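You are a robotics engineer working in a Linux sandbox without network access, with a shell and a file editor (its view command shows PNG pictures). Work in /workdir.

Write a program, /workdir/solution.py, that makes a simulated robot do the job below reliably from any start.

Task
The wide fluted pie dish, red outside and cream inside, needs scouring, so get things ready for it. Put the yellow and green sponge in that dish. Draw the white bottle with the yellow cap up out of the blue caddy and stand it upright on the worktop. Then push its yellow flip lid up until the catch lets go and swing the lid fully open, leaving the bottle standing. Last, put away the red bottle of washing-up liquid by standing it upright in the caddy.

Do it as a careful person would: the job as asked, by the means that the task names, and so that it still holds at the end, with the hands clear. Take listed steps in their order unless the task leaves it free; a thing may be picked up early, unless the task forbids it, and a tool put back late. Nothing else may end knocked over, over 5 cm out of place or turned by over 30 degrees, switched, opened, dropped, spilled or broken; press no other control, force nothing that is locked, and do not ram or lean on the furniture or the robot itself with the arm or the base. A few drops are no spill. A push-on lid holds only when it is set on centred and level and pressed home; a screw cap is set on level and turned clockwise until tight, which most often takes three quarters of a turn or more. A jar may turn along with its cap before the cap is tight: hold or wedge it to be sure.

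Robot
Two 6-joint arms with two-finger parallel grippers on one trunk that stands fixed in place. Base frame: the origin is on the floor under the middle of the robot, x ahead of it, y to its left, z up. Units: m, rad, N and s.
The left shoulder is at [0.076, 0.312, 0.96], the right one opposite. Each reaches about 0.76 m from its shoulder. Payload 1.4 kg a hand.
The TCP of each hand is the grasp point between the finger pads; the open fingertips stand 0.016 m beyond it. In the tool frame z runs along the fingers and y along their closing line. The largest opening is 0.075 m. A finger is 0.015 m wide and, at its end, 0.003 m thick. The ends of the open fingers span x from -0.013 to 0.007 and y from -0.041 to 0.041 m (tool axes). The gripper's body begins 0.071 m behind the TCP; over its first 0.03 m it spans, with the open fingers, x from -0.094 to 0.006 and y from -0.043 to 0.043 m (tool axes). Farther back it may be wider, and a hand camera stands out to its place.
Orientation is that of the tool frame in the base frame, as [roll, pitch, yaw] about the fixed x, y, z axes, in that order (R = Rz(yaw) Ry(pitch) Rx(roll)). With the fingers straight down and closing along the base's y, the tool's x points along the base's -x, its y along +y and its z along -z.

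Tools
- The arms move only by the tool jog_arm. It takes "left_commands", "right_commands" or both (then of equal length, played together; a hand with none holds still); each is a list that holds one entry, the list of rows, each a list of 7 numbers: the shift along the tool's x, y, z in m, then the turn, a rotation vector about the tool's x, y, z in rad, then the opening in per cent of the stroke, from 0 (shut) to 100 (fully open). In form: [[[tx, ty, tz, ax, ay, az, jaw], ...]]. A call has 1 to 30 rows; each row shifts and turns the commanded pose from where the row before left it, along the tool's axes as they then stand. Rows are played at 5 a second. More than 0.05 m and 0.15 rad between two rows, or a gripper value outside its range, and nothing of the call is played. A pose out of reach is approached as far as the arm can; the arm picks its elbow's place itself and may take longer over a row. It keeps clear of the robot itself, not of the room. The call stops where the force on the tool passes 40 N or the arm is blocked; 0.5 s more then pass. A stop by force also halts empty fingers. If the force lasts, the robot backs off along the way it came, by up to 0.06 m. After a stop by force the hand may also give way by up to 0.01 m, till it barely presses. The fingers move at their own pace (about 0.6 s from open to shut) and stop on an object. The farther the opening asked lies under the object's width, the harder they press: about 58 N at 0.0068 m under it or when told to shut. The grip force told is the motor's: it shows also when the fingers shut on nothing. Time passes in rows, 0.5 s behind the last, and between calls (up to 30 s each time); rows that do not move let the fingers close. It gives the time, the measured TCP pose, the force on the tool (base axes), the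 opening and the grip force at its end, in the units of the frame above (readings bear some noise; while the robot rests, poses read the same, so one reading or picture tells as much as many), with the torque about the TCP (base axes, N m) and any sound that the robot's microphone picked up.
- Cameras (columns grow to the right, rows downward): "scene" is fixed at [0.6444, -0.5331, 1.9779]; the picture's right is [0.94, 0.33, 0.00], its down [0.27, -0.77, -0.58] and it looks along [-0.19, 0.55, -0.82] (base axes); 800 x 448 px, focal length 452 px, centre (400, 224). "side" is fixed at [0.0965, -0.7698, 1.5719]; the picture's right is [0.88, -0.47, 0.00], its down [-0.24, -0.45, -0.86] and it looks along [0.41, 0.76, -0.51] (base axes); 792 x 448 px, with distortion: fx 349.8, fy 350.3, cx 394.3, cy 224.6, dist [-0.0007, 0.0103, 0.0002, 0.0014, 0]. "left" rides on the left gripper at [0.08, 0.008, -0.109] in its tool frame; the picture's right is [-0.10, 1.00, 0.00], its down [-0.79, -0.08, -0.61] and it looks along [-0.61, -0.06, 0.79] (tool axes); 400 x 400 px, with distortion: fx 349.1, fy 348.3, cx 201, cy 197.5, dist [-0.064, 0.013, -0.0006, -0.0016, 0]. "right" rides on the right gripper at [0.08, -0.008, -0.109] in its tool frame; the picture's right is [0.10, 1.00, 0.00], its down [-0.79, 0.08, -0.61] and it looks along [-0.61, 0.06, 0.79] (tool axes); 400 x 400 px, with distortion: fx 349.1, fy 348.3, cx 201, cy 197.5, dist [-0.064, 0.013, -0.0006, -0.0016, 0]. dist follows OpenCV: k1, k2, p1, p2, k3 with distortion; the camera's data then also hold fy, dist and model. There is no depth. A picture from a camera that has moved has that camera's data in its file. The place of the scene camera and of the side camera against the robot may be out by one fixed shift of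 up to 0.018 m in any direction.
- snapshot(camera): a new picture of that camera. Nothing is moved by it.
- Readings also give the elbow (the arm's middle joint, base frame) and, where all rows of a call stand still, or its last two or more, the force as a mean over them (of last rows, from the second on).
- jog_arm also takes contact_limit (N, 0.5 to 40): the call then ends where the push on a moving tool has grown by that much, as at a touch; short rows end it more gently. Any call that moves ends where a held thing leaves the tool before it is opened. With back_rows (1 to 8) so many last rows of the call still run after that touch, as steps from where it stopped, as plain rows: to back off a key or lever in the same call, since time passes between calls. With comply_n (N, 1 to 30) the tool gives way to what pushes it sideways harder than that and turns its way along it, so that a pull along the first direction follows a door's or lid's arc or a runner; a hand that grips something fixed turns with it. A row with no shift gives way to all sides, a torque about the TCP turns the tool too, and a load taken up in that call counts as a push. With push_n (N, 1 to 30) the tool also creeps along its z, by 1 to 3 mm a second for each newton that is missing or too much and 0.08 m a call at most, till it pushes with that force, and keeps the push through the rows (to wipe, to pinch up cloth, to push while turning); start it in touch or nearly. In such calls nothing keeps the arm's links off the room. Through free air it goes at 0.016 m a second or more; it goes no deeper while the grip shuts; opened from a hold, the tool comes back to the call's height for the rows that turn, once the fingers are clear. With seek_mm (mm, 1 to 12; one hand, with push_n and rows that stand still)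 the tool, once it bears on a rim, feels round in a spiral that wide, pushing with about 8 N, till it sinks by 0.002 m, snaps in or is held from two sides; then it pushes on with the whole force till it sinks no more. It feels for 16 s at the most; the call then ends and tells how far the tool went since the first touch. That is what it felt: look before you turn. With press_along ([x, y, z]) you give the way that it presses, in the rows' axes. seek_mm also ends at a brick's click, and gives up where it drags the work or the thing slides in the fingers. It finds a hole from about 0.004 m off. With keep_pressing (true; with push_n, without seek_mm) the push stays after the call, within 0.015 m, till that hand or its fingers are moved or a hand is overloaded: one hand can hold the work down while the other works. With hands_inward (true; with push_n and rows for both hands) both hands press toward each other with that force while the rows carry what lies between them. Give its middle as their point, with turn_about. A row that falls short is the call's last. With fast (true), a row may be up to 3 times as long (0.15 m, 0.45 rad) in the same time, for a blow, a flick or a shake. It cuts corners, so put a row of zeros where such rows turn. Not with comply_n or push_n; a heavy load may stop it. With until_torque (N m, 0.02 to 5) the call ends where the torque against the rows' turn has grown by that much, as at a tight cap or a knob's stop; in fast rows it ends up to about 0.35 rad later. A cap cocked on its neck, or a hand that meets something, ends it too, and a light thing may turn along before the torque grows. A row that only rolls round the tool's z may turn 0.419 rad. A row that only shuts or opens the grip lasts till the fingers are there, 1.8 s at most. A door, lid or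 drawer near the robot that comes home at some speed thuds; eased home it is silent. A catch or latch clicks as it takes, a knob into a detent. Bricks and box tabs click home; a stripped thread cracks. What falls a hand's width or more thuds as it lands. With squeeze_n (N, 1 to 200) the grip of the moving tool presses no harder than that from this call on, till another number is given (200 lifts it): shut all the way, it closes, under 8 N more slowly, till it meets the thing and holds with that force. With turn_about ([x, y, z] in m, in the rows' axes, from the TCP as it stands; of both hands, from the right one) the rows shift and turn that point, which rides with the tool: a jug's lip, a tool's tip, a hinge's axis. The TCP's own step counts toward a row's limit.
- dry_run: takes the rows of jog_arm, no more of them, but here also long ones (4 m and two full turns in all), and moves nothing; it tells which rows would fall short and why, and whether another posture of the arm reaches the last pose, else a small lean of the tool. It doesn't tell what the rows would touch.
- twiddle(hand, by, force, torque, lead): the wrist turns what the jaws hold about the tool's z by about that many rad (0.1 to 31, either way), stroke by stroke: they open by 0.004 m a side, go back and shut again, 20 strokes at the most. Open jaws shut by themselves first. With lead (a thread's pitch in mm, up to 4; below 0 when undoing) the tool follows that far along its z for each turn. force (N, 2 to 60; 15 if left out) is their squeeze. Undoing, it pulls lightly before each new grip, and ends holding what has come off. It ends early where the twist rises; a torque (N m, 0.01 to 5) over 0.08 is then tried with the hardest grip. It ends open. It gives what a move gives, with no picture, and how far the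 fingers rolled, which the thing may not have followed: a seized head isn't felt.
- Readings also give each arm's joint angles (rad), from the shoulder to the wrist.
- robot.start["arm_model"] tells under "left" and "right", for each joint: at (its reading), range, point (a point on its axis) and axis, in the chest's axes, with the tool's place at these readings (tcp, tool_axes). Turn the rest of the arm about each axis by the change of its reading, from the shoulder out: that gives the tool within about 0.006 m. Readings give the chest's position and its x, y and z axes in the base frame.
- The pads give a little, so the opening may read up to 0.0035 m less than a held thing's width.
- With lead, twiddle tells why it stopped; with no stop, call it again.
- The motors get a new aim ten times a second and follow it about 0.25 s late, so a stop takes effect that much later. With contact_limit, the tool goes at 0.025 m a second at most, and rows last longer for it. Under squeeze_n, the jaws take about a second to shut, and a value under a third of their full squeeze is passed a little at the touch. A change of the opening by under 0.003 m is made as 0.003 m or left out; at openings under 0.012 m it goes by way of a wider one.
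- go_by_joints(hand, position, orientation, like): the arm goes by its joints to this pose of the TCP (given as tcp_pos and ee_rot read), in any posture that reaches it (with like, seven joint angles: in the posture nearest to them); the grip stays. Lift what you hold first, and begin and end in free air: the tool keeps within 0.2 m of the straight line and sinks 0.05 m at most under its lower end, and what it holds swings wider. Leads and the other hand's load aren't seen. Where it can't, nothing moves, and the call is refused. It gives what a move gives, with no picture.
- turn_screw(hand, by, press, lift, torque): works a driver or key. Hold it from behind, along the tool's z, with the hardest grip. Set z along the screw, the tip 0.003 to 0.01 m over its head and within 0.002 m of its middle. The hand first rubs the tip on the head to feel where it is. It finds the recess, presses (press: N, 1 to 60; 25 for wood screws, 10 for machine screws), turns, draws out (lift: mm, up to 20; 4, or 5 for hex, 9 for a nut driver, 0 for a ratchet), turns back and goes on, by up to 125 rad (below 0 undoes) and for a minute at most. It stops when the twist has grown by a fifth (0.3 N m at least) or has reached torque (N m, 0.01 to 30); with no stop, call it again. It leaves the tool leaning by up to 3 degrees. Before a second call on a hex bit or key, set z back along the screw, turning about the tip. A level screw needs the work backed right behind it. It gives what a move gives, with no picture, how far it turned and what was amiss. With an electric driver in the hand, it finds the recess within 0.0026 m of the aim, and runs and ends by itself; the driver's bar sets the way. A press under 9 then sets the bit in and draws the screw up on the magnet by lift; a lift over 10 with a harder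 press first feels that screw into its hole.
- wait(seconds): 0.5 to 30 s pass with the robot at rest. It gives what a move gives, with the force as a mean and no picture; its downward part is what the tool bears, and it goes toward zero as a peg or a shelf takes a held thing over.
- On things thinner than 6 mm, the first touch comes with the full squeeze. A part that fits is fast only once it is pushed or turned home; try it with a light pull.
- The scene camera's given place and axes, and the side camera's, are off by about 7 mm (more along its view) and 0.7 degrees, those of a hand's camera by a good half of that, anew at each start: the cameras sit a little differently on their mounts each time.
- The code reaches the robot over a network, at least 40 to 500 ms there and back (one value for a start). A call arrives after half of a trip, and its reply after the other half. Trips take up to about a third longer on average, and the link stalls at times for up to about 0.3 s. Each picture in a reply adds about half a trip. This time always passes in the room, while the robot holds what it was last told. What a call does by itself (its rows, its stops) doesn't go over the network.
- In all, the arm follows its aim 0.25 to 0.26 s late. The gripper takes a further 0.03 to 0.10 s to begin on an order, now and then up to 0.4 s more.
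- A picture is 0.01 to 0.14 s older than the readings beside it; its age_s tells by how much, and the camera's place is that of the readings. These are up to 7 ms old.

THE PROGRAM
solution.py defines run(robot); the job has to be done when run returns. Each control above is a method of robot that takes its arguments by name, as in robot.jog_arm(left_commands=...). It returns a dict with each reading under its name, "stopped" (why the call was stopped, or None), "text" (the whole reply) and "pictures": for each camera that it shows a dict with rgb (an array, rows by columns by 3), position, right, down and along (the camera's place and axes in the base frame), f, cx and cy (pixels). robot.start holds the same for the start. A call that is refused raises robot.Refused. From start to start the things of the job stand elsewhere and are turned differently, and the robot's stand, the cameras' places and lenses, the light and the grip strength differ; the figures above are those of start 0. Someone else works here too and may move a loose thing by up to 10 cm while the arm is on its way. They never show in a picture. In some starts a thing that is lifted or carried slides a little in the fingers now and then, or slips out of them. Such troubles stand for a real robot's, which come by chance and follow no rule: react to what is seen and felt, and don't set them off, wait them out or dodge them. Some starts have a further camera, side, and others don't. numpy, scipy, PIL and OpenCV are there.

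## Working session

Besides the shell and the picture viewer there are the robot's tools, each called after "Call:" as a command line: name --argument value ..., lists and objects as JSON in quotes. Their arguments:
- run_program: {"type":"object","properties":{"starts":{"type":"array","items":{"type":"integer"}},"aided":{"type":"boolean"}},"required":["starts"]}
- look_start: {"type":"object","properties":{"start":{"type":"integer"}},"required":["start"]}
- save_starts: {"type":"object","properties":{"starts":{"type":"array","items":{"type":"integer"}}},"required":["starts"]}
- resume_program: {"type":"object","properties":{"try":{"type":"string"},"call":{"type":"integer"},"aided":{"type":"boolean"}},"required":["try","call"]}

Start 0 reads:
time: 0.0
left_tcp_pos: [0.2365, 0.4624, 1.0344]
left_ee_rot: [3.135, -0.004, -3.136]
left_ft_force: [0.5, 0.0, -0.5]
left_moment: [0.01, 0.01, -0.03]
left_finger_gap: 0.0751
left_grasp_force: 0.1
left_joint angles: [-0.63, 0.024, 0.0, 1.585, 1.531, 1.578, -0.627]
left_elbow: [0.0809, 0.316, 1.2241]
right_tcp_pos: [0.2926, -0.3781, 0.8844]
right_ee_rot: [-3.133, 0.002, -3.131]
right_ft_force: [-1.3, 0.7, 0.2]
right_moment: [0.0, -0.01, 0.03]
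right_finger_gap: 0.0751
right_grasp_force: 0.0
right_joint angles: [-0.269, 0.127, 0.0, 2.079, 0.932, 1.578, -0.279]
right_elbow: [0.1121, -0.314, 1.2222]
chest position: [-0.0, 0.0, 0.9601]
chest axes: [[1.0, 0.0, 0.0], [0.0, 1.0, 0.0], [0.0, 0.0, 1.0]]
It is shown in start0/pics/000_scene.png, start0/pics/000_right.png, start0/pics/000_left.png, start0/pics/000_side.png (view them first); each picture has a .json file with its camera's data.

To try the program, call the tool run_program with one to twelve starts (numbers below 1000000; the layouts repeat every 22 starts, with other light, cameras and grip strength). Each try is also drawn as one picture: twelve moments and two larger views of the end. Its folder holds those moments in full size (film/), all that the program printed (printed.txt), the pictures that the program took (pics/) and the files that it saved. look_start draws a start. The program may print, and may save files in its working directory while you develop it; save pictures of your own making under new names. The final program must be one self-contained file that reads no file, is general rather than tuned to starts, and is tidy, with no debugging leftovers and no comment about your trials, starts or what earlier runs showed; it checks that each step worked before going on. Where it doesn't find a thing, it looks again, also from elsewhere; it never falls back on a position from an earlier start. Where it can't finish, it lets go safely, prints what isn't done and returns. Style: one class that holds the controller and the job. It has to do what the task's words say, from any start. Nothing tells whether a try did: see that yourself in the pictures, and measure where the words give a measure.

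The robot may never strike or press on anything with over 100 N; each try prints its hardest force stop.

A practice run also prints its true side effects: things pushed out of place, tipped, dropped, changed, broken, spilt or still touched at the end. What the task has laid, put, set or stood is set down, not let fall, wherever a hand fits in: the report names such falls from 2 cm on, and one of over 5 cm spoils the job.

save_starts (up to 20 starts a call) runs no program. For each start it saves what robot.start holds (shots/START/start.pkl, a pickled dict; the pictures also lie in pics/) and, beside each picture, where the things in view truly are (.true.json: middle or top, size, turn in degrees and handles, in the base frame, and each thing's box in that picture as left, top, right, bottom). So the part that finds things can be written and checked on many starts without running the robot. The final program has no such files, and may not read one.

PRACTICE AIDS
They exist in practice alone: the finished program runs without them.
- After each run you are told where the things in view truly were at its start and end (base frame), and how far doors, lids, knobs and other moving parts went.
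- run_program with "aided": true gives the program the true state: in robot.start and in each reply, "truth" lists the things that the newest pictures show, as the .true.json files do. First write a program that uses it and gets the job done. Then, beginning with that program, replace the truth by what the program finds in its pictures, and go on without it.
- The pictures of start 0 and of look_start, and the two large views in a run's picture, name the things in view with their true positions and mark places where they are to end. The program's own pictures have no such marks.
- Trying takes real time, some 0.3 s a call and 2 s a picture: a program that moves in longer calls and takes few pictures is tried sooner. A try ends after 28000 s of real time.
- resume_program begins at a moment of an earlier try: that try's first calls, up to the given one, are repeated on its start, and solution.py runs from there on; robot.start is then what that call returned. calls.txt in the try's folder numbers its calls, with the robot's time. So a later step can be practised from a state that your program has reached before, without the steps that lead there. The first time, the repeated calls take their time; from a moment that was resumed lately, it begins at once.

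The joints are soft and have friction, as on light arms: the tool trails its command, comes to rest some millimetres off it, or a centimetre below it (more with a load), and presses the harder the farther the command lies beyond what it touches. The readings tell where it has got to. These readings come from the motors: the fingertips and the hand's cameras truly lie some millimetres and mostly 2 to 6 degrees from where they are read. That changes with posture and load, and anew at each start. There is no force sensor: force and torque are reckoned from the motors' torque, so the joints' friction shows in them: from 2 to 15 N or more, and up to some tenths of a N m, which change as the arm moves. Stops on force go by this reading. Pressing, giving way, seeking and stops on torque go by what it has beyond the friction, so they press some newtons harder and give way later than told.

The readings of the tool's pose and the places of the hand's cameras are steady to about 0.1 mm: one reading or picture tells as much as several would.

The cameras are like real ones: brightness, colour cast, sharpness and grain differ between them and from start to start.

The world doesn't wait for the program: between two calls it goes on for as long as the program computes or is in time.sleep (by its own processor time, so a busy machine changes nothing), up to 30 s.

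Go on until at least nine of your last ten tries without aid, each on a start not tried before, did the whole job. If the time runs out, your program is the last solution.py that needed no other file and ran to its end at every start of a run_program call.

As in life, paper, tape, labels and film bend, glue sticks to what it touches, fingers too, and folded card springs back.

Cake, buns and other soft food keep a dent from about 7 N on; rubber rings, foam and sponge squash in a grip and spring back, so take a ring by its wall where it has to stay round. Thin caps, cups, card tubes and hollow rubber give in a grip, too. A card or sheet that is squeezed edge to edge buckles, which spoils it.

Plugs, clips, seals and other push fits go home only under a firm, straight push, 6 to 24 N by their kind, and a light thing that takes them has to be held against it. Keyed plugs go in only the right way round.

```bash
cd /workdir; ls -laR . | head -50; cat start0/pics/*.json; nproc; free -g; python3 -c "import cv2, numpy, scipy; print(cv2.__version__, numpy.__version__, scipy.__version__)"
```

```text
.:
total 16
drwxr-xr-x  4 agent agent 4096 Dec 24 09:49 .
drwxr-xr-x 22 root  root  4096 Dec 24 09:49 ..
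drwxr-xr-x  2 agent agent 4096 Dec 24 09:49 pics
drwxr-xr-x  3 agent agent 4096 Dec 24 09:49 start0

./pics:
total 8
drwxr-xr-x 2 agent agent 4096 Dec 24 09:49 .
drwxr-xr-x 4 agent agent 4096 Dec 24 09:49 ..

./start0:
total 12
drwxr-xr-x 3 agent agent 4096 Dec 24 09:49 .
drwxr-xr-x 4 agent agent 4096 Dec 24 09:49 ..
drwxr-xr-x 2 agent agent 4096 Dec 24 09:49 pics

./start0/pics:
total 1464
drwxr-xr-x 2 agent agent   4096 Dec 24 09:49 .
drwxr-xr-x 3 agent agent   4096 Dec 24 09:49 ..
-rw-r--r-- 1 agent agent    276 Jan  1  1970 000_left.json
-rw-r--r-- 1 agent agent 199501 Jan  1  1970 000_left.png
-rw-r--r-- 1 agent agent    278 Jan  1  1970 000_right.json
-rw-r--r-- 1 agent agent 202208 Jan  1  1970 000_right.png
-rw-r--r-- 1 agent agent    198 Jan  1  1970 000_scene.json
-rw-r--r-- 1 agent agent 566723 Jan  1  1970 000_scene.png
-rw-r--r-- 1 agent agent    277 Jan  1  1970 000_side.json
-rw-r--r-- 1 agent agent 495798 Jan  1  1970 000_side.png
{"position": [0.1567, 0.4679, 1.1441], "right": [0.093, 0.9957, 0.0065], "down": [0.7889, -0.0777, 0.6096], "along": [0.6075, -0.0516, -0.7927], "f": 349.1, "cx": 201.0, "cy": 197.5, "fy": 348.3, "dist": [-0.064, 0.013, -0.0006, -0.0016, 0], "model": "radial", "age_s": 0.045}{"position": [0.2126, -0.3858, 0.9943], "right": [-0.1073, 0.9942, -0.0088], "down": [0.7852, 0.0902, 0.6126], "along": [0.6098, 0.0589, -0.7903], "f": 349.1, "cx": 201.0, "cy": 197.5, "fy": 348.3, "dist": [-0.064, 0.013, -0.0006, -0.0016, 0], "model": "radial", "age_s": 0.031}{"position": [0.6444, -0.5331, 1.9779], "right": [0.9439, 0.3302, 0.0], "down": [0.2692, -0.7695, -0.5792], "along": [-0.1913, 0.5467, -0.8152], "f": 452.5, "cx": 400.0, "cy": 224.0, "age_s": 0.023}{"position": [0.0965, -0.7698, 1.5719], "right": [0.8806, -0.4739, 0.0], "down": [-0.2419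, -0.4495, -0.8599], "along": [0.4075, 0.7572, -0.5105], "f": 349.8, "cx": 394.3, "cy": 224.6, "fy": 350.3, "dist": [-0.0007, 0.0103, 0.0002, 0.0014, 0], "model": "radial", "age_s": 0.018}2
               total        used        free      shared  buff/cache   available
Mem:               3           0           3           0           0           3
Swap:              0           0           0
4.12.0 2.3.5 1.16.1
```

View /workdir/start0/pics/000_scene.png

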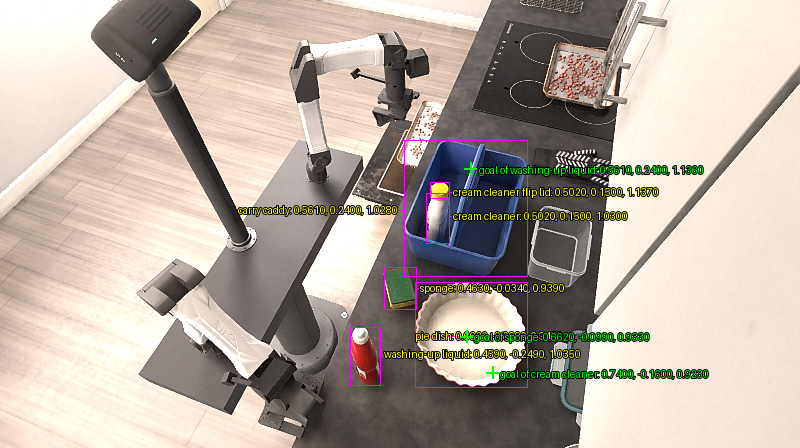

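View /workdir/start0/pics/000_side.png

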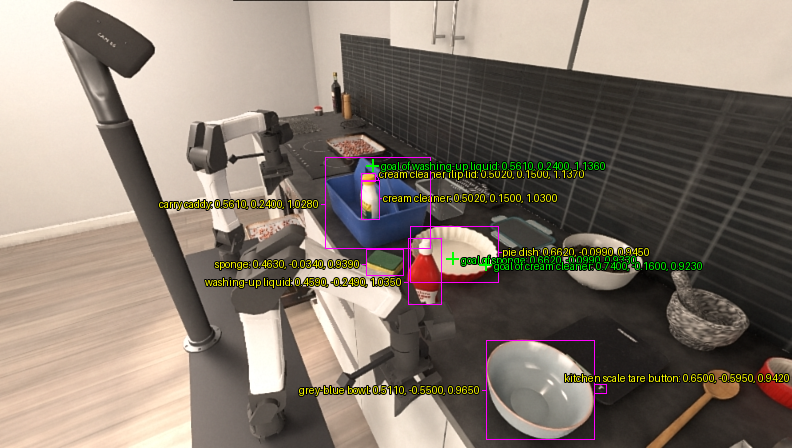

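View /workdir/start0/pics/000_left.png

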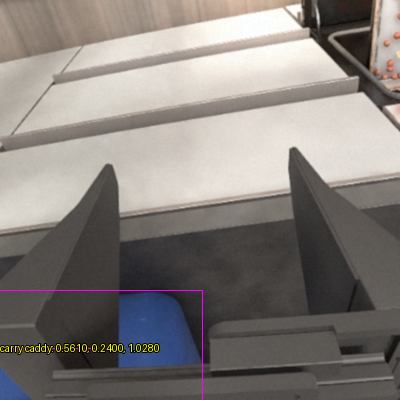

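View /workdir/start0/pics/000_right.png

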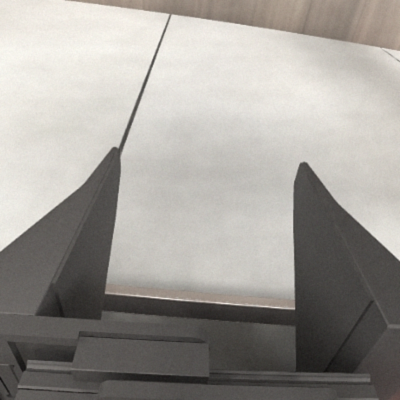

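Call:
save_starts --starts '[0,1,2,3,4,5,6,7,8,9,10,11,12,13,14,15,16,17,18,19]'

```text
shots/0: start.pkl, pics/000_scene.true.json, pics/000_right.true.json, pics/000_left.true.json, pics/000_side.true.json
shots/1: start.pkl, pics/000_scene.true.json, pics/000_right.true.json, pics/000_left.true.json, pics/000_side.true.json
shots/2: start.pkl, pics/000_scene.true.json, pics/000_right.true.json, pics/000_left.true.json, pics/000_side.true.json
shots/3: start.pkl, pics/000_scene.true.json, pics/000_right.true.json, pics/000_left.true.json, pics/000_side.true.json
shots/4: start.pkl, pics/000_scene.true.json, pics/000_right.true.json, pics/000_left.true.json, pics/000_side.true.json
shots/5: start.pkl, pics/000_scene.true.json, pics/000_right.true.json, pics/000_left.true.json, pics/000_side.true.json
shots/6: start.pkl, pics/000_scene.true.json, pics/000_right.true.json, pics/000_left.true.json, pics/000_side.true.json
shots/7: start.pkl, pics/000_scene.true.json, pics/000_right.true.json, pics/000_left.true.json, pics/000_side.true.json
shots/8: start.pkl, pics/000_scene.true.json, pics/000_right.true.json, pics/000_left.true.json, pics/000_side.true.json
shots/9: start.pkl, pics/000_scene.true.json, pics/000_right.true.json, pics/000_left.true.json, pics/000_side.true.json
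shots/10: start.pkl, pics/000_scene.true.json, pics/000_right.true.json, pics/000_left.true.json, pics/000_side.true.json
shots/11: start.pkl, pics/000_scene.true.json, pics/000_right.true.json, pics/000_left.true.json, pics/000_side.true.json
shots/12: start.pkl, pics/000_scene.true.json, pics/000_right.true.json, pics/000_left.true.json, pics/000_side.true.json
shots/13: start.pkl, pics/000_scene.true.json, pics/000_right.true.json, pics/000_left.true.json, pics/000_side.true.json
shots/14: start.pkl, pics/000_scene.true.json, pics/000_right.true.json, pics/000_left.true.json, pics/000_side.true.json
shots/15: start.pkl, pics/000_scene.true.json, pics/000_right.true.json, pics/000_left.true.json, pics/000_side.true.json
shots/16: start.pkl, pics/000_scene.true.json, pics/000_right.true.json, pics/000_left.true.json, pics/000_side.true.json
shots/17: start.pkl, pics/000_scene.true.json, pics/000_right.true.json, pics/000_left.true.json, pics/000_side.true.json
shots/18: start.pkl, pics/000_scene.true.json, pics/000_right.true.json, pics/000_left.true.json, pics/000_side.true.json
shots/19: start.pkl, pics/000_scene.true.json, pics/000_right.true.json, pics/000_left.true.json, pics/000_side.true.json
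```

```bash
cd /workdir; ls -R shots | head -40
```

```text
shots:
0
1
10
11
12
13
14
15
16
17
18
19
2
3
4
5
6
7
8
9

shots/0:
pics
start.pkl

shots/0/pics:
000_left.json
000_left.png
000_left.true.json
000_right.json
000_right.png
000_right.true.json
000_scene.json
000_scene.png
000_scene.true.json
000_side.json
000_side.png
000_side.true.json
```

```bash
cd /workdir; cat shots/0/pics/000_scene.true.json; echo; cat shots/0/pics/000_side.true.json | head -c 1500; echo; python3 -c "
import pickle
s=pickle.load(open('shots/0/start.pkl','rb'))
for k,v in s.items():
    if k=='pictures':
        for c,p in v.items(): print(c,{a:(b if a!='rgb' else b.shape) for a,b in p.items()})
    else: print(k,repr(v))
"
```

```text
{"time_s": 0.0, "things": [{"name": "sponge", "centre": [0.463, -0.034, 0.939], "corners": [[0.512, -0.056, 0.926], [0.464, 0.02, 0.926], [0.414, -0.012, 0.926], [0.462, -0.088, 0.952]], "top_z": 0.955, "box": [384, 267, 416, 309]}, {"name": "pie dish", "centre": [0.662, -0.099, 0.945], "size": [0.252, 0.254, 0.045], "yaw": -92.0, "tilt": 0, "foot_top_z": [0.923, 0.968], "box": [415, 282, 527, 387]}, {"name": "cream cleaner", "centre": [0.502, 0.15, 1.03], "size": [0.08, 0.046, 0.205], "yaw": -90.0, "tilt": 0, "foot_top_z": [0.927, 1.132], "box": [426, 193, 449, 243]}, {"name": "main worktop", "top": [0.74, -0.16, 0.923], "size": [1.64, 0.7], "yaw": -90.0}, {"name": "cream cleaner flip lid", "centre": [0.502, 0.15, 1.137], "handles": [[0.48, 0.15, 1.134]], "moves": "turns", "axis": [0.0, 1.0, 0.0], "pivot": [0.522, 0.15, 1.134], "now": -0.0, "shut_open": [0.0, 150.0], "box": [430, 182, 449, 198]}, {"name": "washing-up liquid", "centre": [0.459, -0.249, 1.035], "size": [0.078, 0.05, 0.225], "yaw": -48.0, "tilt": 0, "foot_top_z": [0.923, 1.148], "box": [350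, 327, 380, 385]}, {"name": "carry caddy", "centre": [0.561, 0.24, 1.028], "size": [0.36, 0.26, 0.21], "yaw": -90.0, "tilt": 0, "foot_top_z": [0.923, 1.133], "handles": [[0.561, 0.24, 1.121]], "box": [404, 140, 527, 276]}, {"name": "grey-blue bowl", "centre": [0.511, -0.55, 0.965], "size": [0.18, 0.175, 0.083], "yaw": -90.0, "tilt": 0, "foot_top_z": [0.923, 1.006]}, {"name": "kitchen scale tare button", "centre": [0.65, -0.595, 0.942], "handles": [[0.65, -0.595, 0.944]], "moves": "slides", "axis": [0.0, 0.0, -1.0], "now": -0.0, "shut_open": [0.0, 0.002]}]}
{"time_s": 0.0, "things": [{"name": "sponge", "centre": [0.463, -0.034, 0.939], "corners": [[0.512, -0.056, 0.926], [0.464, 0.02, 0.926], [0.414, -0.012, 0.926], [0.462, -0.088, 0.952]], "top_z": 0.955, "box": [366, 249, 403, 275]}, {"name": "pie dish", "centre": [0.662, -0.099, 0.945], "size": [0.252, 0.254, 0.045], "yaw": -92.0, "tilt": 0, "foot_top_z": [0.923, 0.968], "box": [410, 226, 498, 282]}, {"name": "cream cleaner", "centre": [0.502, 0.15, 1.03], "size": [0.08, 0.046, 0.205], "yaw": -90.0, "tilt": 0, "foot_top_z": [0.927, 1.132], "box": [361, 180, 379, 219]}, {"name": "main worktop", "top": [0.74, -0.16, 0.923], "size": [1.64, 0.7], "yaw": -90.0}, {"name": "cream cleaner flip lid", "centre": [0.502, 0.15, 1.137], "handles": [[0.48, 0.15, 1.134]], "moves": "turns", "axis": [0.0, 1.0, 0.0], "pivot": [0.522, 0.15, 1.134], "now": -0.0, "shut_open": [0.0, 150.0], "box": [361, 173, 375, 181]}, {"name": "washing-up liquid", "centre": [0.459, -0.249, 1.035], "size": [0.078, 0.05, 0.225], "yaw": -48.0, "tilt": 0, "foot_top_z": [0.923, 1.148], "box": [408, 238, 441, 304]}, {"name": "carry caddy", "centre": [0.561, 0.24, 1.028], "size": [0.36, 0.26, 0.21], "yaw": -90.0, "tilt": 0, "foot_top_z": [0.923, 1.133], "handles":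 [[0.561, 0.24, 1.121]], "box": [325, 157, 430, 248]}, {"name": "grey-blue bowl", "centre": [0.511, -0.55, 0.965], "size": [0.18, 0.175, 0.083], "yaw": -90.0, "tilt": 0, "foot_top_z": [0.923, 1.006], "box": [486, 340, 594, 439]}, {"name": "kitchen scale tare bu
stopped None
text 'time: 0.0\nleft_tcp_pos: [0.2365, 0.4624, 1.0344]\nleft_ee_rot: [3.135, -0.004, -3.136]\nleft_ft_force: [0.5, 0.0, -0.5]\nleft_moment: [0.01, 0.01, -0.03]\nleft_finger_gap: 0.0751\nleft_grasp_force: 0.1\nleft_joint angles: [-0.63, 0.024, 0.0, 1.585, 1.531, 1.578, -0.627]\nleft_elbow: [0.0809, 0.316, 1.2241]\nright_tcp_pos: [0.2926, -0.3781, 0.8844]\nright_ee_rot: [-3.133, 0.002, -3.131]\nright_ft_force: [-1.3, 0.7, 0.2]\nright_moment: [0.0, -0.01, 0.03]\nright_finger_gap: 0.0751\nright_grasp_force: 0.0\nright_joint angles: [-0.269, 0.127, 0.0, 2.079, 0.932, 1.578, -0.279]\nright_elbow: [0.1121, -0.314, 1.2222]\nchest position: [-0.0, 0.0, 0.9601]\nchest axes: [[1.0, 0.0, 0.0], [0.0, 1.0, 0.0], [0.0, 0.0, 1.0]]'
time 0.0
left_tcp_pos [0.2365, 0.4624, 1.0344]
left_ee_rot [3.135, -0.004, -3.136]
left_ft_force [0.5, 0.0, -0.5]
left_moment [0.01, 0.01, -0.03]
left_finger_gap 0.0751
left_grasp_force 0.1
left_joint angles [-0.63, 0.024, 0.0, 1.585, 1.531, 1.578, -0.627]
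left_elbow [0.0809, 0.316, 1.2241]
right_tcp_pos [0.2926, -0.3781, 0.8844]
right_ee_rot [-3.133, 0.002, -3.131]
right_ft_force [-1.3, 0.7, 0.2]
right_moment [0.0, -0.01, 0.03]
right_finger_gap 0.0751
right_grasp_force 0.0
right_joint angles [-0.269, 0.127, 0.0, 2.079, 0.932, 1.578, -0.279]
right_elbow [0.1121, -0.314, 1.2222]
chest position [-0.0, 0.0, 0.9601]
chest axes [[1.0, 0.0, 0.0], [0.0, 1.0, 0.0], [0.0, 0.0, 1.0]]
scene {'position': array([ 0.6444, -0.5331,  1.9779]), 'right': array([0.9439, 0.3302, 0.    ]), 'down': array([ 0.2692, -0.7695, -0.5792]), 'along': array([-0.1913,  0.5467, -0.8152]), 'f': 452.5, 'cx': 400.0, 'cy': 224.0, 'age_s': 0.023, 'rgb': (448, 800, 3)}
right {'position': array([ 0.2126, -0.3858,  0.9943]), 'right': array([-0.1073,  0.9942, -0.0088]), 'down': array([0.7852, 0.0902, 0.6126]), 'along': array([ 0.6098,  0.0589, -0.7903]), 'f': 349.1, 'cx': 201.0, 'cy': 197.5, 'fy': 348.3, 'dist': array([-0.064 ,  0.013 , -0.0006, -0.0016,  0.    ]), 'model': 'radial', 'age_s': 0.031, 'rgb': (400, 400, 3)}
left {'position': array([0.1567, 0.4679, 1.1441]), 'right': array([0.093 , 0.9957, 0.0065]), 'down': array([ 0.7889, -0.0777,  0.6096]), 'along': array([ 0.6075, -0.0516, -0.7927]), 'f': 349.1, 'cx': 201.0, 'cy': 197.5, 'fy': 348.3, 'dist': array([-0.064 ,  0.013 , -0.0006, -0.0016,  0.    ]), 'model': 'radial', 'age_s': 0.045, 'rgb': (400, 400, 3)}
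side {'position': array([ 0.0965, -0.7698,  1.5719]), 'right': array([ 0.8806, -0.4739,  0.    ]), 'down': array([-0.2419, -0.4495, -0.8599]), 'along': array([ 0.4075,  0.7572, -0.5105]), 'f': 349.8, 'cx': 394.3, 'cy': 224.6, 'fy': 350.3, 'dist': array([-0.0007,  0.0103,  0.0002,  0.0014,  0.    ]), 'model': 'radial', 'age_s': 0.018, 'rgb': (448, 792, 3)}
arm_model {'left': {'at': [-0.63076, 0.02426, 0.0, 1.58458, 1.53083, 1.5783, -0.62588], 'range': [[-2.58309, 3.01942], [-1.53589, 2.05949], [0.0, 0.0], [0.03491, 3.05433], [-1.53589, 1.53589], [0.03491, 3.10669], [-2.05949, 2.05949]], 'point': [[0.06, 0.3, -0.0409], [0.0762, 0.3118, 0.0], [0.0762, 0.3118, 0.0], [0.0813, 0.3156, 0.2639], [0.2809, 0.4613, 0.3146], [0.3129, 0.4847, 0.2406], [0.2809, 0.4616, 0.2053]], 'axis': [[0.0, 0.0, -1.0], [-0.5897, 0.8076, 0.0], [0.0, 0.0, 0.0], [-0.5897, 0.8076, 0.0], [-0.5897, 0.8076, 0.0], [0.8076, 0.5897, 0.002], [0.0028, -0.0072, 1.0]], 'slides': [False, False, False, False, False, False, False], 'tcp': [0.2365, 0.4624, 0.0744], 'tool_axes': [[-1.0, -0.0049, 0.0028], [-0.0049, 1.0, 0.0072], [-0.0028, 0.0072, -1.0]]}, 'right': {'at': [-0.2693, 0.12776, 0.0, 2.07816, 0.93218, 1.57865, -0.27943], 'range': [[-2.58309, 3.01942], [-1.53589, 2.05949], [0.0, 0.0], [0.03491, 3.05433], [-1.53589, 1.53589], [0.03491, 3.10669], [-2.05949, 2.05949]], 'point': [[0.06, -0.3, -0.0409], [0.0793, -0.3053, 0.0], [0.0793, -0.3053, 0.0], [0.1117, -0.3142, 0.2618], [0.3361, -0.3762, 0.1648], [0.3745, -0.3868, 0.0909], [0.3364, -0.3766, 0.0555]], 'axis': [[0.0, 0.0, 1.0], [0.266, 0.964, 0.0], [0.0, 0.0, 0.0], [0.266, 0.964, 0.0], [0.266, 0.964, 0.0], [-0.964, 0.266, -0.0035], [0.0013, -0.0085, -1.0]], 'slides': [False, False, False, False, False, False, False], 'tcp': [0.2926, -0.3781, -0.0756], 'tool_axes':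 [[-1.0, -0.0101, -0.0012], [-0.0101, 0.9999, -0.0085], [0.0013, -0.0085, -1.0]]}}
```

Call:
save_starts --starts '[20,21,22,23,24,25,26,27,28,29,30,31,32,33,34,35,36,37,38,39]'

```text
shots/20: start.pkl, pics/000_scene.true.json, pics/000_right.true.json, pics/000_left.true.json, pics/000_side.true.json
shots/21: start.pkl, pics/000_scene.true.json, pics/000_right.true.json, pics/000_left.true.json, pics/000_side.true.json
shots/22: start.pkl, pics/000_scene.true.json, pics/000_right.true.json, pics/000_left.true.json, pics/000_side.true.json
shots/23: start.pkl, pics/000_scene.true.json, pics/000_right.true.json, pics/000_left.true.json, pics/000_side.true.json
shots/24: start.pkl, pics/000_scene.true.json, pics/000_right.true.json, pics/000_left.true.json, pics/000_side.true.json
shots/25: start.pkl, pics/000_scene.true.json, pics/000_right.true.json, pics/000_left.true.json, pics/000_side.true.json
shots/26: start.pkl, pics/000_scene.true.json, pics/000_right.true.json, pics/000_left.true.json, pics/000_side.true.json
shots/27: start.pkl, pics/000_scene.true.json, pics/000_right.true.json, pics/000_left.true.json, pics/000_side.true.json
shots/28: start.pkl, pics/000_scene.true.json, pics/000_right.true.json, pics/000_left.true.json, pics/000_side.true.json
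shots/29: start.pkl, pics/000_scene.true.json, pics/000_right.true.json, pics/000_left.true.json, pics/000_side.true.json
shots/30: start.pkl, pics/000_scene.true.json, pics/000_right.true.json, pics/000_left.true.json, pics/000_side.true.json
shots/31: start.pkl, pics/000_scene.true.json, pics/000_right.true.json, pics/000_left.true.json, pics/000_side.true.json
shots/32: start.pkl, pics/000_scene.true.json, pics/000_right.true.json, pics/000_left.true.json, pics/000_side.true.json
shots/33: start.pkl, pics/000_scene.true.json, pics/000_right.true.json, pics/000_left.true.json, pics/000_side.true.json
shots/34: start.pkl, pics/000_scene.true.json, pics/000_right.true.json, pics/000_left.true.json, pics/000_side.true.json
shots/35: start.pkl, pics/000_scene.true.json, pics/000_right.true.json, pics/000_left.true.json, pics/000_side.true.json
shots/36: start.pkl, pics/000_scene.true.json, pics/000_right.true.json, pics/000_left.true.json, pics/000_side.true.json
shots/37: start.pkl, pics/000_scene.true.json, pics/000_right.true.json, pics/000_left.true.json, pics/000_side.true.json
shots/38: start.pkl, pics/000_scene.true.json, pics/000_right.true.json, pics/000_left.true.json, pics/000_side.true.json
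shots/39: start.pkl, pics/000_scene.true.json, pics/000_right.true.json, pics/000_left.true.json, pics/000_side.true.json
```

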